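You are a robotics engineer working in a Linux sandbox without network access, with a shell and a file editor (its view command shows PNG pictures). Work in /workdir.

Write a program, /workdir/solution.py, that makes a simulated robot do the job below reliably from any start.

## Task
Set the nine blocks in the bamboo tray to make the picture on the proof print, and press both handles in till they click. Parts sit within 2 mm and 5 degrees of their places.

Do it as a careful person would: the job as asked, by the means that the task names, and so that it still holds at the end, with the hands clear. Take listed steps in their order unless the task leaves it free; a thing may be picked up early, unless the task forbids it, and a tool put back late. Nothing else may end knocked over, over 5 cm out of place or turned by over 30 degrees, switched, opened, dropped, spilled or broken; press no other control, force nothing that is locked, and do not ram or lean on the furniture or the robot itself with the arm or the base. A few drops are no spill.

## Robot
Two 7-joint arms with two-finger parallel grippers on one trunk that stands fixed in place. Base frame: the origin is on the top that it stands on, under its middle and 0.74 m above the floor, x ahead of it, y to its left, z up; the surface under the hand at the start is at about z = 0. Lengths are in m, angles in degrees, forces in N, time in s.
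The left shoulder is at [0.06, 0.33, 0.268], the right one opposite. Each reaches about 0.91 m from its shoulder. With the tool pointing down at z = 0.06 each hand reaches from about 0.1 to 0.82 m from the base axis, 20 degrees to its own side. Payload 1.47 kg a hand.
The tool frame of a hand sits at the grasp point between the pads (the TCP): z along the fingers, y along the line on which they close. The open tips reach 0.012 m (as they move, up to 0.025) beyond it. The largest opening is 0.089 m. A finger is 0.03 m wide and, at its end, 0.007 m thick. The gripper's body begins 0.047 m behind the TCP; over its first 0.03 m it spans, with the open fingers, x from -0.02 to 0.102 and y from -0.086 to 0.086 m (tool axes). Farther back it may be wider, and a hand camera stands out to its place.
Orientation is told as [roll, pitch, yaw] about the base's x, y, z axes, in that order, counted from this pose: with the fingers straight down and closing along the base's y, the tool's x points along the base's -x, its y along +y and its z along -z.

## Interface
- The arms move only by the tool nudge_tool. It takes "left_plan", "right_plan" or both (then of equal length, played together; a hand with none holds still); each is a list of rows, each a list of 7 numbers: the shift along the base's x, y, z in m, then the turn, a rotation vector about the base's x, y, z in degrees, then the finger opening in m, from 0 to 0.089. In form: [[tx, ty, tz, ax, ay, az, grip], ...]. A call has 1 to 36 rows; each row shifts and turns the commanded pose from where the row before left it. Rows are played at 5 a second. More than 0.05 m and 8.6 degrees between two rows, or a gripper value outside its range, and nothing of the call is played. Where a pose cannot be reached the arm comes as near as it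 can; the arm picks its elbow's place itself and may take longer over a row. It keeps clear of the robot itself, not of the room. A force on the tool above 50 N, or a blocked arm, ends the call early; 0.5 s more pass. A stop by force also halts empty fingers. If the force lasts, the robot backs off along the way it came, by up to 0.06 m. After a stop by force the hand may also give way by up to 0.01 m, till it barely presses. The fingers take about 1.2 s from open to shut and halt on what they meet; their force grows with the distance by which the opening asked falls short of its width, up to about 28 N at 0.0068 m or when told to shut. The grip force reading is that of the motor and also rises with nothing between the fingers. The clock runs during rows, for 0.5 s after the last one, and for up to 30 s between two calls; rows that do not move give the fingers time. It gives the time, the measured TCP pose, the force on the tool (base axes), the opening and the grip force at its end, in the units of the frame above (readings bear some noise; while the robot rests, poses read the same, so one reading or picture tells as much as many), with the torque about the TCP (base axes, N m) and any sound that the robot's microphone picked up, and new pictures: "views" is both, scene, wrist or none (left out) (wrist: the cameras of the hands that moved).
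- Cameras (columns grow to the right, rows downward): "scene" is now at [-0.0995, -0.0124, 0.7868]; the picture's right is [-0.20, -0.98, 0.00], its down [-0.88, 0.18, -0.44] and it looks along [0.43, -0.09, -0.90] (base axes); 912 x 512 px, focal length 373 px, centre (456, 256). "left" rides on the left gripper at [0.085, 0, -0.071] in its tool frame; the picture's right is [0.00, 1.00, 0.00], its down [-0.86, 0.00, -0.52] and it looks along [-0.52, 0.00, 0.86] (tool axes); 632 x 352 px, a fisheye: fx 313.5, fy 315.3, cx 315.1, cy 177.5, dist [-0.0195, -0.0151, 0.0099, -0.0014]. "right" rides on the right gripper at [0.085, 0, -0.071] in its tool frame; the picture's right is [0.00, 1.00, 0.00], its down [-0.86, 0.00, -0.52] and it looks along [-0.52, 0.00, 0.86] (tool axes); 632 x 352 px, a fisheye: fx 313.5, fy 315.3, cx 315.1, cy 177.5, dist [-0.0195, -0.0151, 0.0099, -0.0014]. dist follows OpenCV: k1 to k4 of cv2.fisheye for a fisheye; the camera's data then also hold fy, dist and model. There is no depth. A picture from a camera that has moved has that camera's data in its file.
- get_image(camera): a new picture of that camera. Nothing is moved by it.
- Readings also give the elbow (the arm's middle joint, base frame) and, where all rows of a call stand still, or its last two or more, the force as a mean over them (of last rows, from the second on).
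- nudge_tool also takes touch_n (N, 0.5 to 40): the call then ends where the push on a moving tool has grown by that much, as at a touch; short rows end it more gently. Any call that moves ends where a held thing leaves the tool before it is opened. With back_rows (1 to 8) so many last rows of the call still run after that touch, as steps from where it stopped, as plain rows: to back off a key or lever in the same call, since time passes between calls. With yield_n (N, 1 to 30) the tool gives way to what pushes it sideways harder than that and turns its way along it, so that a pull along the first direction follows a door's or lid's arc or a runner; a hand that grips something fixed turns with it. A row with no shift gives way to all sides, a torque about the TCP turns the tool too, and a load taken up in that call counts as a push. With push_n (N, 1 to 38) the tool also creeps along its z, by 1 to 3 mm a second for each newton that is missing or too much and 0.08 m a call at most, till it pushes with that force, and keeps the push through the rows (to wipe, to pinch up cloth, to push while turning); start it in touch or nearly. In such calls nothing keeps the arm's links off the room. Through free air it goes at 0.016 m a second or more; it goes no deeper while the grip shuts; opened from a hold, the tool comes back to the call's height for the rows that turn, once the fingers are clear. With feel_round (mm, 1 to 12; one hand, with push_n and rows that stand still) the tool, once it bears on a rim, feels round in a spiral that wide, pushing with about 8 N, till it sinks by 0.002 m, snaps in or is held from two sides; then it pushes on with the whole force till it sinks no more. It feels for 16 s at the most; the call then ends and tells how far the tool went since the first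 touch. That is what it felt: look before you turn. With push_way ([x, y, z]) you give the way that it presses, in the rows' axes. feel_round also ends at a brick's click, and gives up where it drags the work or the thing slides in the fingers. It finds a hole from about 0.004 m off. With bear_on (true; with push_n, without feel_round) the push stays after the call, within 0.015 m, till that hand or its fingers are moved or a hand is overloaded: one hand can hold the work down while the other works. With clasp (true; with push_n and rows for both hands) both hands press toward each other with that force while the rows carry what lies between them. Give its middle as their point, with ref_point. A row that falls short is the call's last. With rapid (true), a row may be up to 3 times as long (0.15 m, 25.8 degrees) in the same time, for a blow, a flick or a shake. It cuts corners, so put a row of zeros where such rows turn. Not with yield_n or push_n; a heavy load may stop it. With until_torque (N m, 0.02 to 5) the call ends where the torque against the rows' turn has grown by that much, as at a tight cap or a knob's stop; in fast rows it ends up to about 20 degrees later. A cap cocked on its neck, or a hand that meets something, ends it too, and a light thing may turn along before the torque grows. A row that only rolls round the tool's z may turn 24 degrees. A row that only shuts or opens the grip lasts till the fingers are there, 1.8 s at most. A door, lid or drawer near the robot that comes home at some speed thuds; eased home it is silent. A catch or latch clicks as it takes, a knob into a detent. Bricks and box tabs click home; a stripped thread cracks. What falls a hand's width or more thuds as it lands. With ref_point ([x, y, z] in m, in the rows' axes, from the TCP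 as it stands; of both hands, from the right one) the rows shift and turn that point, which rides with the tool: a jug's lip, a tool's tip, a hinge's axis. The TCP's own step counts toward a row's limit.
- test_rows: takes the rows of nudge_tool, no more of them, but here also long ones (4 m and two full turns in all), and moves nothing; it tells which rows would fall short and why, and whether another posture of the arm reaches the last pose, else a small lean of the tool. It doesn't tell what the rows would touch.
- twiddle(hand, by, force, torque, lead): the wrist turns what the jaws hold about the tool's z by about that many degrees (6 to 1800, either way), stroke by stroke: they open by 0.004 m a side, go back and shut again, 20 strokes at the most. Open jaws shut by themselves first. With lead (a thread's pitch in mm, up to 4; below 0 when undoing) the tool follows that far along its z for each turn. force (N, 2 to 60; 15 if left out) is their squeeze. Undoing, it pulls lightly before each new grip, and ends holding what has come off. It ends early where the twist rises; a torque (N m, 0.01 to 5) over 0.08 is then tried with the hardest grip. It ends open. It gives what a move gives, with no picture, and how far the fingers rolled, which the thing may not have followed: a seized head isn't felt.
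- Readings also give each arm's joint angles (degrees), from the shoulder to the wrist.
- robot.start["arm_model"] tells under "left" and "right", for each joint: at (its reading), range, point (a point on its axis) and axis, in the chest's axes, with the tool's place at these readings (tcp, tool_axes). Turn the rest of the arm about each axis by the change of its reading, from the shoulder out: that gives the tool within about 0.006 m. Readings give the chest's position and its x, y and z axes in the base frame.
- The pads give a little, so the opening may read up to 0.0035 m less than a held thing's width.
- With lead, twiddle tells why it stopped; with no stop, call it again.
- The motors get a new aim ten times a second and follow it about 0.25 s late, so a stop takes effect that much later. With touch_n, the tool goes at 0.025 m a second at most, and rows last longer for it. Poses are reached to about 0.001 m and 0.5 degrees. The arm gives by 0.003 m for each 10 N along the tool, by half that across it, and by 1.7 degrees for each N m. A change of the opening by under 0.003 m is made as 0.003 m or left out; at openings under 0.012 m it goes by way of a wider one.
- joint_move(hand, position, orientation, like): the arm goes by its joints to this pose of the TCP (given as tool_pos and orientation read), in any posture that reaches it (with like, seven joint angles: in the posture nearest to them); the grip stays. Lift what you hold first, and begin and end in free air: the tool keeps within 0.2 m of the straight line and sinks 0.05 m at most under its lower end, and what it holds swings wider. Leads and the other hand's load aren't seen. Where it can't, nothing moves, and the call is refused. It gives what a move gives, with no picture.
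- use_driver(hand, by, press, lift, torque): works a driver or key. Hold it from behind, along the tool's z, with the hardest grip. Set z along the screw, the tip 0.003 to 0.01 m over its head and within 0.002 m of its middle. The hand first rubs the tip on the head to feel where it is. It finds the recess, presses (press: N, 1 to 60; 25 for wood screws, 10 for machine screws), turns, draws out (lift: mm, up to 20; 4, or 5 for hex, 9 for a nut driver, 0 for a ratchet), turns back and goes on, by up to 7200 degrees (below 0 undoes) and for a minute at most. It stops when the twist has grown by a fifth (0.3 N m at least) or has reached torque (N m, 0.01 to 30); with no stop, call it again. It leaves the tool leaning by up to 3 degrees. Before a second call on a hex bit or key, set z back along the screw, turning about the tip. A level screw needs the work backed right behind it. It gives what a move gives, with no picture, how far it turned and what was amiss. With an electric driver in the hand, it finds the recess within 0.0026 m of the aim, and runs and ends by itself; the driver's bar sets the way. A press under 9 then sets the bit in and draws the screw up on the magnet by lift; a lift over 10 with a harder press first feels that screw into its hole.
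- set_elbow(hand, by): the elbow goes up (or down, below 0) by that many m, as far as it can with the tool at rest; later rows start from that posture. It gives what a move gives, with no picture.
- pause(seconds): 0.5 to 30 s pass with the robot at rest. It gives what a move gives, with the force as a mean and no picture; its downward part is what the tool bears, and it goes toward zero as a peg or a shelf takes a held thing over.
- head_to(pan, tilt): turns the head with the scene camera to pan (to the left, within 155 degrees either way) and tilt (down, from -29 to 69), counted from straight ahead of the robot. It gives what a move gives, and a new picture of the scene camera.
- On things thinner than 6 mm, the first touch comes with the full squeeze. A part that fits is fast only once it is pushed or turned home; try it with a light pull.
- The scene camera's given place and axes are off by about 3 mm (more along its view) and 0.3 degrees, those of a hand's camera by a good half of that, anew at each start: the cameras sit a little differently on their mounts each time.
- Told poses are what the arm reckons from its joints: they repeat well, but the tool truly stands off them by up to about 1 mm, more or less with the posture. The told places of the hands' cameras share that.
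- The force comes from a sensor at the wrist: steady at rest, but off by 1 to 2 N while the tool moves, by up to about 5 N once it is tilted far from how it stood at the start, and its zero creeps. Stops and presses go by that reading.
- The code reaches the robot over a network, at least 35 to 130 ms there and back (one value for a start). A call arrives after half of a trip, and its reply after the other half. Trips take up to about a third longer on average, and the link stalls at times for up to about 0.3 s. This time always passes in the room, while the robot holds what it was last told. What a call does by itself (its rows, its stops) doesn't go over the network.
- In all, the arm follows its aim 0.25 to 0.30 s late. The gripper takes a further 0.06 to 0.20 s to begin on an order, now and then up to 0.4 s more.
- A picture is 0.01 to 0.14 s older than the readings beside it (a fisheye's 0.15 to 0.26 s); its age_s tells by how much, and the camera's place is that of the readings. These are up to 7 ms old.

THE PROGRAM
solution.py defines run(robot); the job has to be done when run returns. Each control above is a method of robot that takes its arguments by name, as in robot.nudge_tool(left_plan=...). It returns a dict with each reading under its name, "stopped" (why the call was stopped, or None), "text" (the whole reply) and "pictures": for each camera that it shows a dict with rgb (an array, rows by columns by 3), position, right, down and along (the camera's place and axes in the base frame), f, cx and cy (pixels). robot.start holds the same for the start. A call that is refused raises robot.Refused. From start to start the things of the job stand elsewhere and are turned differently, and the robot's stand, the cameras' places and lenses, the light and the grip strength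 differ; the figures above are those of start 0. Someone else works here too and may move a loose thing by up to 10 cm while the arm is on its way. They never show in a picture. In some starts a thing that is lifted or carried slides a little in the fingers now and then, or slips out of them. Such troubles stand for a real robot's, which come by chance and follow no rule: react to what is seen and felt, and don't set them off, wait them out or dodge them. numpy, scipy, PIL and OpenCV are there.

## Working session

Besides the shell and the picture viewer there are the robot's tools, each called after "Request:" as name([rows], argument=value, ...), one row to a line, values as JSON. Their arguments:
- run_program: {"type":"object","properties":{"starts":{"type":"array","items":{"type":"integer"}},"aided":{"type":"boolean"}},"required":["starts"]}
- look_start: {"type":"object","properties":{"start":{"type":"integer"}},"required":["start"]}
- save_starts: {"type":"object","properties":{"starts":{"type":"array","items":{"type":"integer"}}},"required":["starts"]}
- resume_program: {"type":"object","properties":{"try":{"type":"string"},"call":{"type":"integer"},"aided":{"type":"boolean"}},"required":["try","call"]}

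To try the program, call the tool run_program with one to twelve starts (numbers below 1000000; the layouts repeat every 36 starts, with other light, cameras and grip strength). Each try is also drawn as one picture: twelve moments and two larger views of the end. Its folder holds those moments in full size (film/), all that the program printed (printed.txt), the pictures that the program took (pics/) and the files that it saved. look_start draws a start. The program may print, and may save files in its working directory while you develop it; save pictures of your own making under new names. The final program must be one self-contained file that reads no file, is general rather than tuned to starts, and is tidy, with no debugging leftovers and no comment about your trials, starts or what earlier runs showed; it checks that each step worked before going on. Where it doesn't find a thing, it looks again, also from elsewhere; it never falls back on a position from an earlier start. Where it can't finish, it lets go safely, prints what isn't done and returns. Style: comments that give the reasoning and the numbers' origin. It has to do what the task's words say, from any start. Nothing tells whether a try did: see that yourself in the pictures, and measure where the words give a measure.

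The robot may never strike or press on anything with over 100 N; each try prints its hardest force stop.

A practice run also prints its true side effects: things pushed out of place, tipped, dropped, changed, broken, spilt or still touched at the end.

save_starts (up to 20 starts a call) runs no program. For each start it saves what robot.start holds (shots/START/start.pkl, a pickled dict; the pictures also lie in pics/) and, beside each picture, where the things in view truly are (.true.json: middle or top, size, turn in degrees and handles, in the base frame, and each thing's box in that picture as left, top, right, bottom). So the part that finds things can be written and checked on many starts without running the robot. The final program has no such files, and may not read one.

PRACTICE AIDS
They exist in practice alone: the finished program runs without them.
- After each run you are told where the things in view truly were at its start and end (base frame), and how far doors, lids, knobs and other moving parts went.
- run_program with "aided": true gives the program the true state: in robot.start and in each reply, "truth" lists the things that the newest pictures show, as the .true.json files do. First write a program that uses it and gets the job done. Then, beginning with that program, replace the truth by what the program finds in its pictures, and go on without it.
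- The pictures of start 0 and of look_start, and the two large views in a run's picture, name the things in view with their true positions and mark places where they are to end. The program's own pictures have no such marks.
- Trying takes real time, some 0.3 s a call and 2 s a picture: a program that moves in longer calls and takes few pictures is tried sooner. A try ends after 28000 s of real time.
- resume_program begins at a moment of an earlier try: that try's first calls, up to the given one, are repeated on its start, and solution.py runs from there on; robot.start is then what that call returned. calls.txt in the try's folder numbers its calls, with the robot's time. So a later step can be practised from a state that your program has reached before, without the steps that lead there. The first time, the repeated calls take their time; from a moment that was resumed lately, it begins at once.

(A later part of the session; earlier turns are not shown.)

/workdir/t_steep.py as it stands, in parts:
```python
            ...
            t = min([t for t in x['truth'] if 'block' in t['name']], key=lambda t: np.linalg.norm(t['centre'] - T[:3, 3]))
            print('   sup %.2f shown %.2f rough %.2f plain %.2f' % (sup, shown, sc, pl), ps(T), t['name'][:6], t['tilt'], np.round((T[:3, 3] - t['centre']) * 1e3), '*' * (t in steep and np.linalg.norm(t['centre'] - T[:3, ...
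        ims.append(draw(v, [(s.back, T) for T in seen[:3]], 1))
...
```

```bash
cd /workdir; export OMP_NUM_THREADS=1; sed -i "s/'\*' \* (t in steep and np.linalg.norm(t\['centre'\] - T\[:3, 3\]) < .015)/'*' * bool(t in steep and np.linalg.norm(t['centre'] - T[:3, 3]) < .015)/" t_steep.py; python3 t_steep.py 044_start151 17 18 22 24 26 27 29 31
```

```text
view 17 4.4s 69 ['yellow']
   sup 0.94 shown 1.00 rough 0.98 plain 1.00 (0.4921 0.0654 0.0227 y-87.5 t56.3) yellow 124 [0. 0. 1.] *
   sup 0.72 shown 0.88 rough 0.85 plain 0.00 (0.5009 0.0885 0.0249 y-21.7 t75.2) yellow 124 [ 9. 23.  3.] 
   sup 0.69 shown 1.00 rough 0.80 plain 0.00 (0.1816 -0.1291 0.0212 y-87.1 t44.7) purple 0 [ -84. -102.   -8.] 
   sup 0.64 shown 0.76 rough 0.75 plain 0.00 (0.3851 -0.2494 0.0281 y28.9 t29.7) red pi 0 [ 67. -23.  11.] 
   sup 0.63 shown 0.67 rough 0.72 plain 1.00 (0.4993 -0.0356 0.0232 y-91.3 t90.2) yellow 124 [   7. -101.    1.] 
view 18 2.3s 36 ['pink p']
   sup 0.85 shown 1.00 rough 0.88 plain 1.00 (0.3301 0.2199 0.0343 y130.3 t89.9) pink p 90 [0. 1. 0.] *
   sup 0.80 shown 0.66 rough 0.88 plain 1.00 (0.1170 0.3440 0.0190 y-73.5 t38.1) white  0 [-138.   23.    2.] 
   sup 0.75 shown 0.67 rough 0.74 plain 0.14 (0.4964 0.1096 0.0284 y140.4 t62.5) yellow 124 [ 4. 45.  6.] 
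   sup 0.70 shown 0.66 rough 0.90 plain 0.00 (0.2436 0.2285 0.0344 y-99.1 t47.9) orange 0 [28. -3. 17.] 
   sup 0.58 shown 0.98 rough 0.90 plain 0.20 (0.2690 0.3147 0.0347 y33.2 t43.4) white  0 [14. -6. 18.] 
view 22 2.5s 39 ['pink p']
   sup 0.97 shown 1.00 rough 0.94 plain 1.00 (0.3300 0.2198 0.0341 y-49.9 t89.7) pink p 90 [0. 1. 0.] *
   sup 0.75 shown 0.86 rough 0.71 plain 0.00 (0.3375 0.0917 0.0417 y-179.8 t63.6) green  0 [12. 58. 13.] 
   sup 0.69 shown 0.85 rough 0.78 plain 0.11 (0.1238 0.3469 0.0200 y-87.5 t42.6) white  0 [-131.   26.    3.] 
   sup 0.63 shown 0.84 rough 0.69 plain 1.00 (0.4891 0.1325 0.0259 y92.8 t78.2) yellow 124 [-3. 68.  4.] 
   sup 0.53 shown 0.76 rough 0.84 plain 0.00 (0.2480 0.2367 0.0361 y-98.7 t60.8) orange 0 [32.  5. 19.] 
view 24 3.2s 45 ['yellow', 'pink p']
   sup 0.91 shown 1.00 rough 0.94 plain 1.00 (0.3298 0.2192 0.0340 y130.2 t90.3) pink p 90 [-0.  0.  0.] *
   sup 0.91 shown 1.00 rough 0.71 plain 1.00 (0.4922 0.0647 0.0223 y-87.6 t55.9) yellow 124 [ 0. -0.  0.] *
   sup 0.79 shown 0.65 rough 0.84 plain 0.00 (0.2446 0.2294 0.0345 y-96.8 t45.5) orange 0 [29. -3. 18.] 
   sup 0.63 shown 0.72 rough 0.68 plain 1.00 (0.4912 0.1470 0.0258 y87.1 t79.5) yellow 124 [-1. 82.  4.] 
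   sup 0.61 shown 1.00 rough 0.58 plain 0.65 (0.2801 0.6674 0.0192 y-89.5 t39.9) white  0 [ 25. 346.   2.] 
view 26 4.6s 69 ['yellow']
   sup 0.88 shown 1.00 rough 1.00 plain 0.91 (0.4918 0.0656 0.0222 y-87.7 t55.6) yellow 124 [-0.  1.  0.] *
   sup 0.74 shown 0.87 rough 0.67 plain 1.00 (0.4892 0.0099 0.0258 y87.9 t63.2) yellow 124 [ -3. -55.   4.] 
   sup 0.73 shown 1.00 rough 0.85 plain 0.00 (0.3174 -0.1749 0.0369 y-12.4 t74.2) red pi 0 [-1. 51. 20.] 
   sup 0.72 shown 0.78 rough 0.70 plain 1.00 (0.4929 -0.0400 0.0240 y89.0 t62.6) yellow 124 [   1. -105.    2.] 
   sup 0.70 shown 0.74 rough 0.73 plain 1.00 (0.4940 -0.0559 0.0237 y89.1 t61.5) yellow 124 [   2. -121.    2.] 
view 27 4.1s 63 ['yellow', 'pink p']
   sup 0.97 shown 1.00 rough 1.00 plain 0.07 (0.4897 0.0652 0.0235 y-87.8 t65.3) yellow 124 [-2.  0.  1.] *
   sup 0.94 shown 0.88 rough 0.97 plain 1.00 (0.3291 0.2196 0.0340 y128.8 t89.7) pink p 90 [-1.  1. -0.] *
   sup 0.81 shown 1.00 rough 0.94 plain 1.00 (0.4852 0.0184 0.0222 y88.4 t47.9) yellow 124 [ -7. -47.   0.] 
   sup 0.80 shown 1.00 rough 0.78 plain 1.00 (0.4814 0.1113 0.0220 y95.0 t47.6) yellow 124 [-11.  46.  -0.] 
   sup 0.74 shown 0.74 rough 0.77 plain 0.40 (0.5043 0.1131 0.0230 y-86.2 t56.6) yellow 124 [12. 48.  1.] 
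view 29 3.2s 45 ['pink p']
   sup 0.90 shown 1.00 rough 0.83 plain 1.00 (0.3302 0.2198 0.0340 y-49.9 t89.5) pink p 90 [0. 1. 0.] *
   sup 0.69 shown 1.00 rough 0.77 plain 0.38 (0.2978 0.2239 0.0333 y-54.1 t47.8) pink p 90 [-32.   5.  -1.] 
   sup 0.59 shown 1.00 rough 0.78 plain 0.00 (0.3268 0.6309 0.0255 y-64.0 t81.8) white  0 [ 72. 310.   8.] 
   sup 0.56 shown 0.72 rough 0.64 plain 1.00 (0.1328 0.3162 0.0213 y-111.7 t46.2) orange 0 [-83.  84.   4.] 
   sup 0.57 shown 0.69 rough 0.79 plain 0.00 (0.2654 0.3202 0.0310 y-122.1 t48.9) white  0 [10. -1. 14.] 
view 31 3.7s 54 ['yellow', 'pink p']
   sup 0.96 shown 1.00 rough 1.00 plain 0.54 (0.4927 0.0639 0.0224 y-87.8 t56.3) yellow 124 [ 1. -1.  0.] *
   sup 0.93 shown 1.00 rough 0.86 plain 1.00 (0.3288 0.2204 0.0344 y-50.3 t90.1) pink p 90 [-1.  1.  0.] *
   sup 0.90 shown 0.67 rough 0.89 plain 0.00 (0.2606 0.0776 0.0509 y7.8 t89.0) teal p 0 [-5. 45. 22.] 
   sup 0.86 shown 0.68 rough 0.88 plain 0.00 (0.2634 -0.0174 0.0444 y7.9 t46.9) purple 0 [-3. 10. 15.] 
   sup 0.66 shown 0.97 rough 0.76 plain 1.00 (0.4766 0.1247 0.0197 y137.7 t30.5) yellow 124 [-15.  60.  -2.] 
```

View /workdir/s.png

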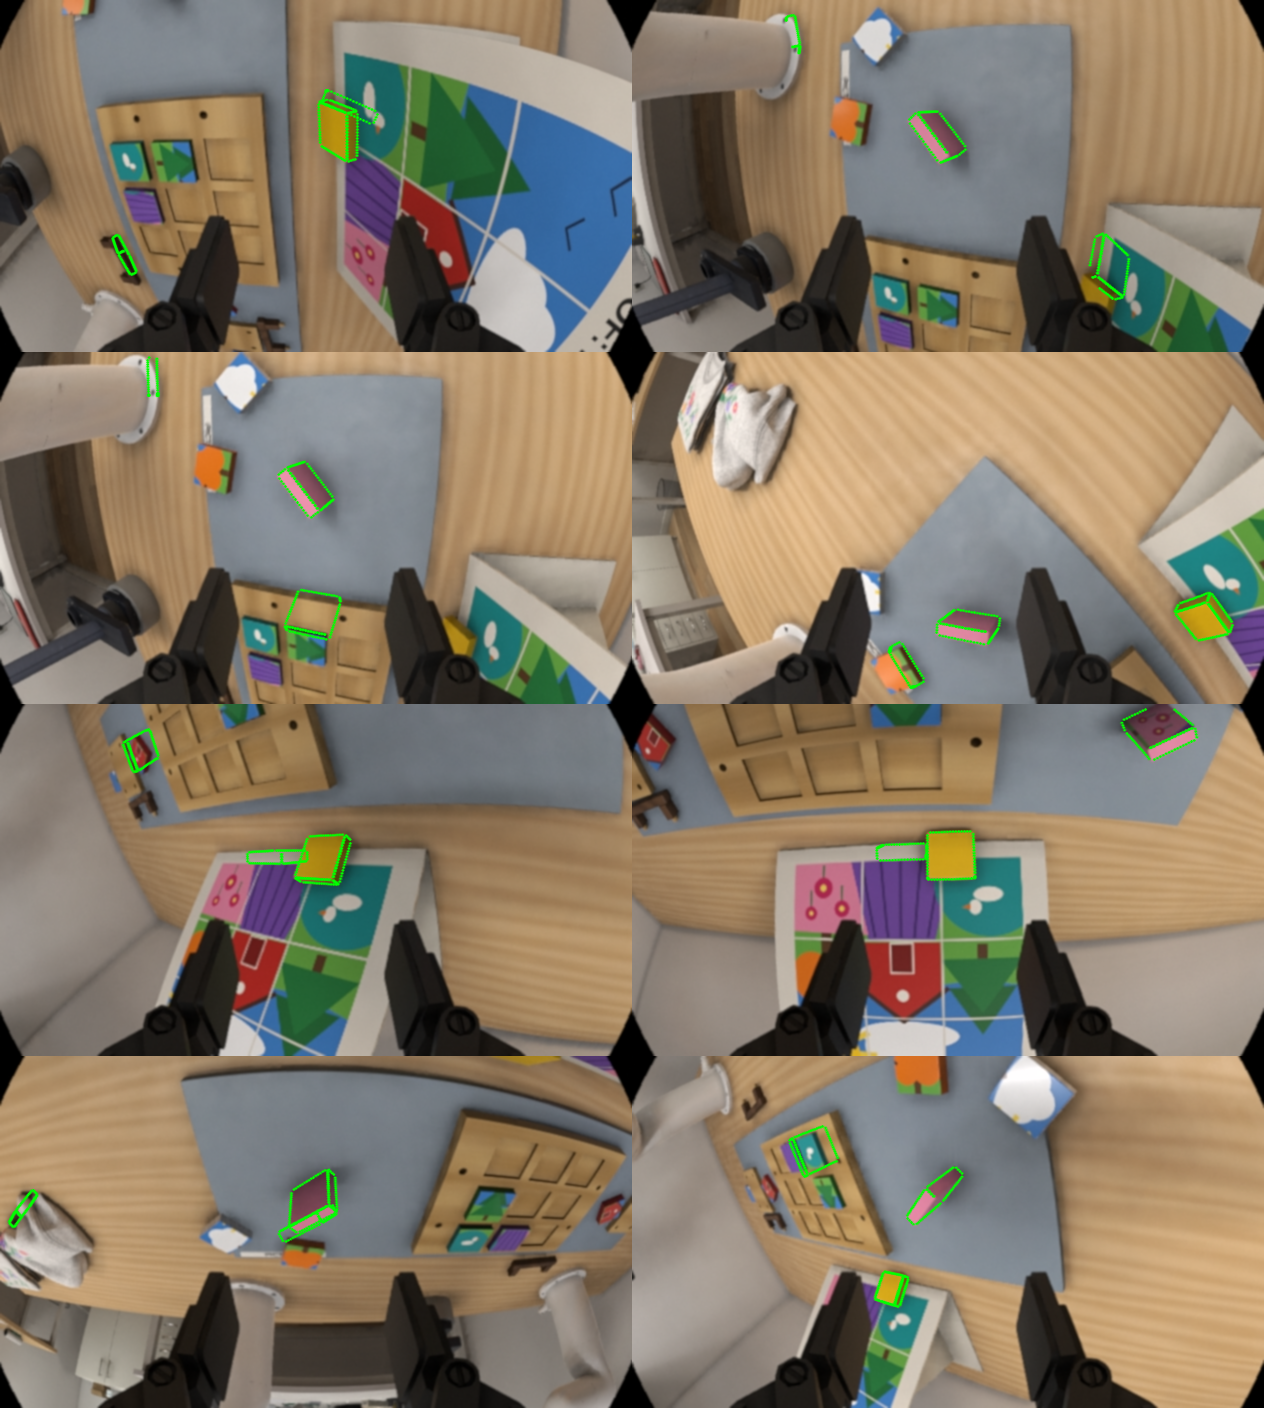

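```bash
cd /workdir && cat final.sh mk.sh && sh final.sh && md5sum solution.py final_ctx11.py && wc -l src/* && ls
```

```text
python3 build.py solution.py src/p1_geometry.py src/p2_vision.py src/p3_motion.py src/p4_scene.py src/p5_task.py && python3 -c "import ast;ast.parse(open(\"solution.py\").read())"
python3 build.py solution.py src/p1_geometry.py src/p2_vision.py src/p3_motion.py src/p4_scene.py src/p5_task.py dev.py $1 && python3 -c "import ast;ast.parse(open('solution.py').read())"
55df436cc44164bc88c8ec9ceeb8e874  solution.py
55df436cc44164bc88c8ec9ceeb8e874  final_ctx11.py
   340 src/p1_geometry.py
   724 src/p2_vision.py
   270 src/p3_motion.py
   357 src/p4_scene.py
   658 src/p5_task.py
  2349 total
build.py
dev.py
e11.py
e12.py
ed.py
exp0.py
exp1.py
exp10.py
exp11.py
exp146.py
exp2.py
exp3.py
exp4.py
exp5.py
exp6.py
exp7.py
exp8.py
exp9.py
exp_edge.py
exp_res.py
explib.py
final.sh
final_ctx10.py
final_ctx11.py
geo.py
lib0.py
mk.sh
mont.py
pics
probe.py
rp.py
runs
s.png
sheet.py
shots
solution.py
src
src_ctx10a
src_ctx11
src_ctx3
src_ctx4
src_ctx5
src_ctx6
src_ctx7
src_ctx8
src_ctx9
src_pre_tidy
st.py
start0
survey.py
survey2.py
sv.py
t_all.py
t_b1.py
t_b2.py
t_b3.py
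t_c1.py
t_c2.py
t_c3.py
t_carve.py
t_cast.py
t_f1.py
t_f2.py
t_f3.py
t_h1.py
t_h2.py
t_kin.py
t_motion.py
t_o.py
t_plan.py
t_print.py
t_rect.py
t_rep.py
t_s.py
t_s2.py
t_s3.py
t_steep.py
tmp
vt.py
```

```bash
cd /workdir && cat src/p1_geometry.py
```

```text
"""Set nine picture blocks in the bamboo tray as on the proof print, and click both handles home.

1. A hand camera reads the print. Its nine tiles are all that the program knows of the blocks'
   looks, so they tell both the pocket of each block and which way round it goes.
2. The hands look over the table. Every picture, then and later, is used to check all things that
   it should show and to search for those that are missing, by fitting their edges.
3. Each block is taken, sighted over its pocket together with the tray, and let down by touch.
   Then all nine are looked at and felt for their height.
4. Each handle is set in its holes and pressed till it clicks. One that lies on its side is first
   passed to the other hand, which takes it from its top. The blocks are then checked once more.

What has been moved, or has slipped out of the fingers, is searched for and taken anew. Lengths
are in m and angles in degrees. Poses are in the base frame unless something else is said.
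"""
import collections
import contextlib
import copy
import functools
import itertools
import re

import cv2
import numpy as np
from scipy.sparse.csgraph import dijkstra
from scipy.spatial.distance import cdist
from scipy.spatial.transform import Rotation

# ------------------------------------------------------------------------------------------
# The parts, in m, as measured in rectified close-up pictures
# ------------------------------------------------------------------------------------------
BLOCK = np.array([.023, .023, .006])     # half sizes; a block's frame is at its middle, with the
#                                          picture on +z, its right along +x and its top along +y
FACE = .0228                             # half width of that picture
TRAY = np.array([.124, .098, .008])      # half sizes; the tray's frame is on its top face
POCKET, PITCH, POCKET_DEPTH = .0236, .060, .004          # half width: 0.6 mm of play a side
HOLE_X, HOLE_Y, HOLE_R = .108, .040, .00425
BOARD = np.array([.350, .125, .0055])    # half sizes; the board's frame is on top of the holder,
HOLDER = np.array([.0445, .054, .005])   # a plate with four holes near the board's +x end
HOLDER_AT, HOLDER_HOLE_X = .290, .028
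BOARD_TOP = 2 * BOARD[2]
HOLDER_TOP, TRAY_TOP = BOARD_TOP + 2 * HOLDER[2], BOARD_TOP + 2 * TRAY[2]
# The print is a square card that leans back; its frame is at the middle of its picture.
TILE, CARD, CARD_ABOVE, PRINT_HEIGHT, PRINT_SLOPE = .082, .150, .011, .124, 60
# A handle's frame is at its middle, y along the bar, z up when it stands.
BAR_AT, BAR = np.array([0, 0, .0155]), np.array([.007, .052, .0065])
POST_Z, POST = -.0025, np.array([.0068, .0068, .0115])
PEG_R, PEG_LENGTH, HANDLE_FOOT = .004, .008, -.022
LOOSE_DEPTH = .007                       # how far the pegs go in before the catch resists

X, Y, Z = np.eye(3)
DOWN = np.diag([-1., 1., -1.])           # the tool's axes at orientation [0, 0, 0]


# ------------------------------------------------------------------------------------------
# Poses (4 x 4 matrices) and solids
# ------------------------------------------------------------------------------------------
def pose(p=(0, 0, 0), R=np.eye(3)):
    T = np.eye(4)
    T[:3, :3], T[:3, 3] = R, p
    return T


def turn(axis, degrees):
    """A pose that only turns about an axis through the origin."""
    return pose(R=Rotation.from_rotvec(np.radians(degrees) * np.asarray(axis, float)).as_matrix())


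def flat(x, y, z, yaw):
    return pose((x, y, z)) @ turn(Z, yaw)


def levelled(T, z):
    return flat(*T[:2, 3], z, np.degrees(np.arctan2(T[1, 0], T[0, 0])))


def squared(R):
    """The nearest pose that is made of quarter turns."""
    return pose(R=max(Rotation.create_group('O').as_matrix(), key=lambda Q: (Q * R).sum()))


def inv(T):
    return pose(-T[:3, 3] @ T[:3, :3], T[:3, :3].T)


def apply(T, points):
    """Points (n, 3) under one pose, or under each of a stack of poses."""
    return np.asarray(points) @ np.swapaxes(T[..., :3, :3], -1, -2) + (
        T[:3, 3] if T.ndim == 2 else T[..., None, :3, 3])


def shifted(T, by):
    return pose(by) @ T


def varied(T, x):
    """T shifted by x[:3] and turned about its own origin by the rotation vector x[3:] (rad)."""
    return pose(T[:3, 3] + x[:3], Rotation.from_rotvec(x[3:]).as_matrix() @ T[:3, :3])


def difference(A, B):
    """The x for which varied(A, x) is B."""
    return np.r_[B[:3, 3] - A[:3, 3], Rotation.from_matrix(B[:3, :3] @ A[:3, :3].T).as_rotvec()]


def apart(A, B):
    """Distance (m) and angle (degrees) between two poses."""
    d = difference(A, B)
    return np.linalg.norm(d[:3]), np.degrees(np.linalg.norm(d[3:]))


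def tilt(axis):
    """Degrees between a unit vector and straight up."""
    return np.degrees(np.arccos(np.clip(axis[2], -1, 1)))


def unit(v):
    return v / np.maximum(np.linalg.norm(v, axis=-1, keepdims=True), 1e-12)


def lattice(*axes):
    return np.array(list(itertools.product(*axes)), float)


def ball_row(a, b, radius, n):
    return np.c_[np.linspace(a, b, n), np.full(n, radius)]


def dots(points):
    """Points as balls (x, y, z, radius) of no size."""
    return np.c_[points, np.zeros(len(points))]


def moved_balls(T, balls):
    centres = apply(T, balls[:, :3])
    return np.concatenate([centres, np.broadcast_to(balls[:, 3:], centres.shape[:-1] + (1,))], -1)


def bottom(balls):
    """The height of the lowest point, for each set (..., n, 4) of balls."""
    return (balls[..., 2] - balls[..., 3]).min(-1)


def moved_boxes(T, boxes):
    return [(T @ at, half) for at, half in boxes]


class Solids:
    """Boxes (pose, half sizes) and balls that stand in the way of a hand, or of a view."""

    def __init__(self, boxes=(), balls=()):
        self.boxes, self.balls = list(boxes), np.reshape(balls, (-1, 4))
        poses = np.reshape([inv(T) for T, _ in self.boxes], (-1, 4, 4))
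        self.into = poses[:, :3].transpose(2, 1, 0).reshape(4, 3 * len(poses))
        self.half = np.reshape([half for _, half in self.boxes], (-1, 3)).T

    def __add__(self, other):
        return Solids(self.boxes + other.boxes, np.vstack([self.balls, other.balls]))

    def local(self, points):
        """The points in the frame of each box, as (points, 3, boxes)."""
        return (points @ self.into[:3] + self.into[3]).reshape(len(points), *self.half.shape)

    def gap(self, balls):
        """The least distance to any solid, for each set (..., n, 4) of balls."""
        every = balls.reshape(-1, 4)
        d = np.abs(self.local(every[:, :3])) - self.half
        to_boxes = np.sqrt((np.maximum(d, 0) ** 2).sum(1)) + np.minimum(d.max(1), 0)
        to_balls = cdist(every[:, :3], self.balls[:, :3]) - self.balls[:, 3]
        least = np.minimum(to_boxes.min(1, initial=1), to_balls.min(1, initial=1))
        return (least - every[:, 3]).reshape(balls.shape[:-1]).min(-1)

    def headroom(self, points):
        """How far each set (..., n, 3) of points could sink before it meets a level box."""
        local = self.local(points.reshape(-1, 3))
        over = (np.abs(local[:, :2]) < self.half[:2]).all(1)
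        return np.where(over, local[:, 2] - self.half[2], 1).reshape(*points.shape[:-2], -1).min(-1)

    def hide(self, eye, points):
        """For each point: does the line from the eye to it pass through a solid?"""
        start = self.local(eye[None])
        way = self.local(points) - start + 1e-12
        a, b = (-self.half - start) / way, (self.half - start) / way
        enters, leaves = np.minimum(a, b).max(1), np.maximum(a, b).min(1)
        to = self.balls[:, :3] - eye
        along = unit(points - eye) @ to.T
        near = np.clip(along, 0, np.linalg.norm(points - eye, axis=1, keepdims=True))
        return (((enters < leaves) & (enters < 1) & (leaves > 0)).any(1)
                | ((to ** 2).sum(1) - 2 * near * along + near ** 2 < self.balls[:, 3] ** 2).any(1))


# ------------------------------------------------------------------------------------------
# The robot's shape and kinematics
# ------------------------------------------------------------------------------------------
# Link offsets: robot.start["arm_model"] wound back to all joints at zero, where the axes
# are z, y, z, y, z, y, z. The left arm counts its z joints the other way round.
UPPER, FORE, WRIST = np.array([[.0525, 0, .293], [-.0775, 0, .3425], [-.076, 0, .2468]])
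FLIP = np.diag([-1., -1., 1.])
# From the robot's description: the top that it stands on, the largest opening, and a hand's
# camera in the tool's frame.
TABLE_HEIGHT, OPEN = .74, .089
MOUNT = pose((.085, 0, -.071), np.array([[0, 1, 0], [-.8564, 0, -.5163], [-.5163, 0, .8564]]).T)

# Outlines as balls (x, y, z, radius), laid over side views of the robot. These are links 2 to 6
# of the right arm, each in its own frame; the left arm is its mirror image.
LINK_BALLS = [
    np.vstack([ball_row((0, .07, 0), (0, .07, .11), .049, 3),
               [[0, .03, 0, .05], [0, .02, .115, .05]]]),
    np.vstack([ball_row((0, 0, .16), (.015, 0, .225), .048, 2), [[.0525, .005, .293, .054]]]),
    np.vstack([ball_row((0, -.075, 0), (-.0775, -.075, .085), .049, 3),
               ball_row((-.0775, -.025, .085), (-.0775, 0, .145), .048, 2)]),
    np.vstack([ball_row((0, 0, -.15), (0, -.015, -.11), .043, 2),
               ball_row((0, -.05, -.07), (0, -.058, 0), .037, 3)]),
    np.vstack([ball_row((-.076, 0, .075), (-.076, 0, -.015), .043, 4),
               [[-.035, 0, .01, .045], [0, 0, 0, .038]]])]
BODY_BALLS = np.vstack([ball_row((0, -.032, -.068), (0, .032, -.068), .027, 4),
                        ball_row((0, -.022, -.100), (0, .022, -.100), .035, 3),
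                        ball_row((0, -.014, -.135), (0, .014, -.135), .040, 2),
                        ball_row((-.043, 0, -.092), (-.043, 0, -.110), .019, 2),
                        ball_row((.048, 0, -.113), (.072, 0, -.098), .012, 3),
                        [[.093, 0, -.081, .021]]])
# The mast between the arms: a foot, a bracket that juts forward and a pole that leans back.
MAST = Solids([(pose((-.016, 0, .096)), np.array([.094, .026, .014]))],
              np.vstack([ball_row((0, 0, 0), (0, 0, .035), .053, 3),
                         ball_row((0, 0, .1), (-.16, 0, .72), .024, 26),
                         ball_row((-.15, 0, .72), (-.12, 0, .85), .085, 3)]))


def tip_reach(width):
    """How far the finger tips stand beyond the TCP, as gauged on the table at each opening."""
    return float(np.interp(width, [0, .014, .030, .046, .058, .070, .089],
                           [.0250, .0252, .0250, .0235, .0215, .0188, .0123]))


def finger_boxes(width):
    """The fingers in the tool's frame: a thin end, and a thicker part 8 mm farther back."""
    tip = tip_reach(width)
    return [box for s in (-1, 1) for box in (
        (pose((0, s * (width / 2 + .0035), tip - .020)), np.array([.015, .0035, .020])),
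        (pose((0, s * (width / 2 + .0060), tip - .026)), np.array([.015, .0060, .018])))]


def finger_balls(width):
    """Points on the fingers' edges, and balls on their linkages, in the tool's frame."""
    tip, inner = tip_reach(width), width / 2
    across, behind = np.linspace(-.015, .015, 7), np.array([.009, .02, .035])
    points = np.vstack([lattice(across[1:-1], (inner, inner + .007), [tip]),
                        lattice(across[::6], (inner, inner + .007), [tip - .002]),
                        lattice(across[::2], (inner, inner + .012), tip - behind)])
    knuckle = (0, np.interp(width, [.014, .059, .089], [.046, .064, .074]),
               np.interp(width, [.014, .059, .089], [-.046, -.056, -.067]))
    one = np.vstack([dots(points), ball_row((0, inner + .009, tip - .05), knuckle, .014, 3)])
    return np.vstack([one, one * [1, -1, 1, 1]])


def axis_turns(axis, angles):
    """A stack of rotation matrices about the y (1) or z (2) axis."""
    i, j = (2, 0) if axis == 1 else (0, 1)
    R = np.zeros((len(angles), 3, 3))
    R[:, axis, axis] = 1
    R[:, i, i] = R[:, j, j] = np.cos(angles)
    R[:, j, i] = np.sin(angles)
    R[:, i, j] = -R[:, j, i]
    return R


def stacked(p, R):
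    T = np.tile(np.eye(4), (len(R), 1, 1))
    T[:, :3, :3], T[:, :3, 3] = R, p
    return T


class Kinematics:
    """One arm. Joint angles are in degrees, as the robot reads them."""

    def __init__(self, side, start):
        model = start['arm_model'][side]
        self.shoulder = np.add(start['chest position'], model['point'][0])
        self.signs = np.where(np.arange(7) % 2 == 0, np.sign(model['axis'][0][2]), 1.)
        self.low, self.high = np.array(model['range']).T
        self.link_balls = [balls * [1, self.signs[0], 1, 1] for balls in LINK_BALLS]

    def links(self, q):
        """Poses of links 2 to 6 and of the tool, for postures (n, 7)."""
        a = np.radians(np.atleast_2d(q) * self.signs).T
        R = list(itertools.accumulate((axis_turns(2 - j % 2, a[j]) for j in range(7)), np.matmul))
        elbow = self.shoulder + R[2] @ UPPER
        wrist = elbow + R[3] @ FORE
        return [stacked(p, r) for p, r in (
            (self.shoulder, R[1]), (self.shoulder, R[2]), (elbow, R[3]), (wrist, R[4]),
            (wrist, R[5]), (wrist + R[5] @ WRIST, R[6] @ FLIP))]

    def solve(self, T, step=3.):
        """All postures (n, 7) that reach T, for the last joint in steps. That joint fixes the
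        wrist point, its distance the elbow angle, and the right angle between the fifth and
        the sixth axis the elbow's swivel (two ways); the shoulder can follow in two ways."""
        a7 = np.radians(np.arange(self.low[6] + 1, self.high[6], step))
        R6 = T[:3, :3] @ FLIP @ axis_turns(2, -a7)
        reach = T[:3, 3] - R6 @ WRIST - self.shoulder
        upper, fore = np.linalg.norm(UPPER), np.linalg.norm(FORE)
        bend = ((reach ** 2).sum(1) - upper ** 2 - fore ** 2) / (2 * upper * fore)
        a4 = (np.arccos(np.clip(bend, -1, 1)) + np.arctan2(UPPER[0], UPPER[2])
              - np.arctan2(FORE[0], FORE[2]))
        R4 = axis_turns(1, a4)
        local = UPPER + R4 @ FORE
        lean = np.arctan2(local[:, 0], local[:, 2])[:, None]
        n, sixth = unit(reach), R6[:, :, 1]
        c = (n * sixth).sum(1)
        e = unit(sixth - c[:, None] * n)
        k = -c / np.sqrt(1 - c ** 2 + 1e-12) / np.tan(a4 - lean[:, 0])
        possible = (np.abs(bend) < 1) & (np.abs(k) < 1)
        found, aside = [], np.sqrt(np.clip(1 - k ** 2, 0, 1))[:, None] * np.cross(n, e)
        for swivel in (-1, 1):
            m = k[:, None] * e + swivel * aside
            R3 = np.stack([np.sin(lean) * n + np.cos(lean) * m, np.cross(n, m),
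                           np.cos(lean) * n - np.sin(lean) * m], -1)
            R = np.swapaxes(R3 @ R4, 1, 2) @ R6
            a5, a6 = np.arctan2(-R[:, 0, 1], R[:, 1, 1]), np.arctan2(-R[:, 2, 0], R[:, 2, 2])
            for s in (-1, 1):
                a = np.c_[np.arctan2(s * R3[:, 1, 2], s * R3[:, 0, 2]),
                          s * np.arccos(np.clip(R3[:, 2, 2], -1, 1)),
                          np.arctan2(s * R3[:, 2, 1], -s * R3[:, 2, 0]), a4, a5, a6, a7]
                found.append(np.degrees(a[possible]) * self.signs)
        q = np.vstack(found)
        return q[self.slack(q) > 0]

    def slack(self, q):
        """Degrees to the nearest joint limit."""
        return np.minimum(q - self.low, self.high - q).min(-1)

    def arm_balls(self, q):
        """The moving links as balls (postures, balls, 4), and the tool's poses."""
        *links, tool = self.links(q)
        return np.concatenate([moved_balls(*pair) for pair in zip(links, self.link_balls)], 1), tool

    def column_balls(self):
        """The column under the shoulder, all as wide as its flange, and the plugs at its back."""
        foot = self.shoulder * [1, 1, 0]
        return np.vstack([ball_row(foot, foot + .17 * Z, .064, 7),
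                          ball_row(foot + .2 * Z, self.shoulder, .049, 3),
                          ball_row(foot + [-.05, 0, .02], foot + [-.08, 0, .02], .032, 2)])
```

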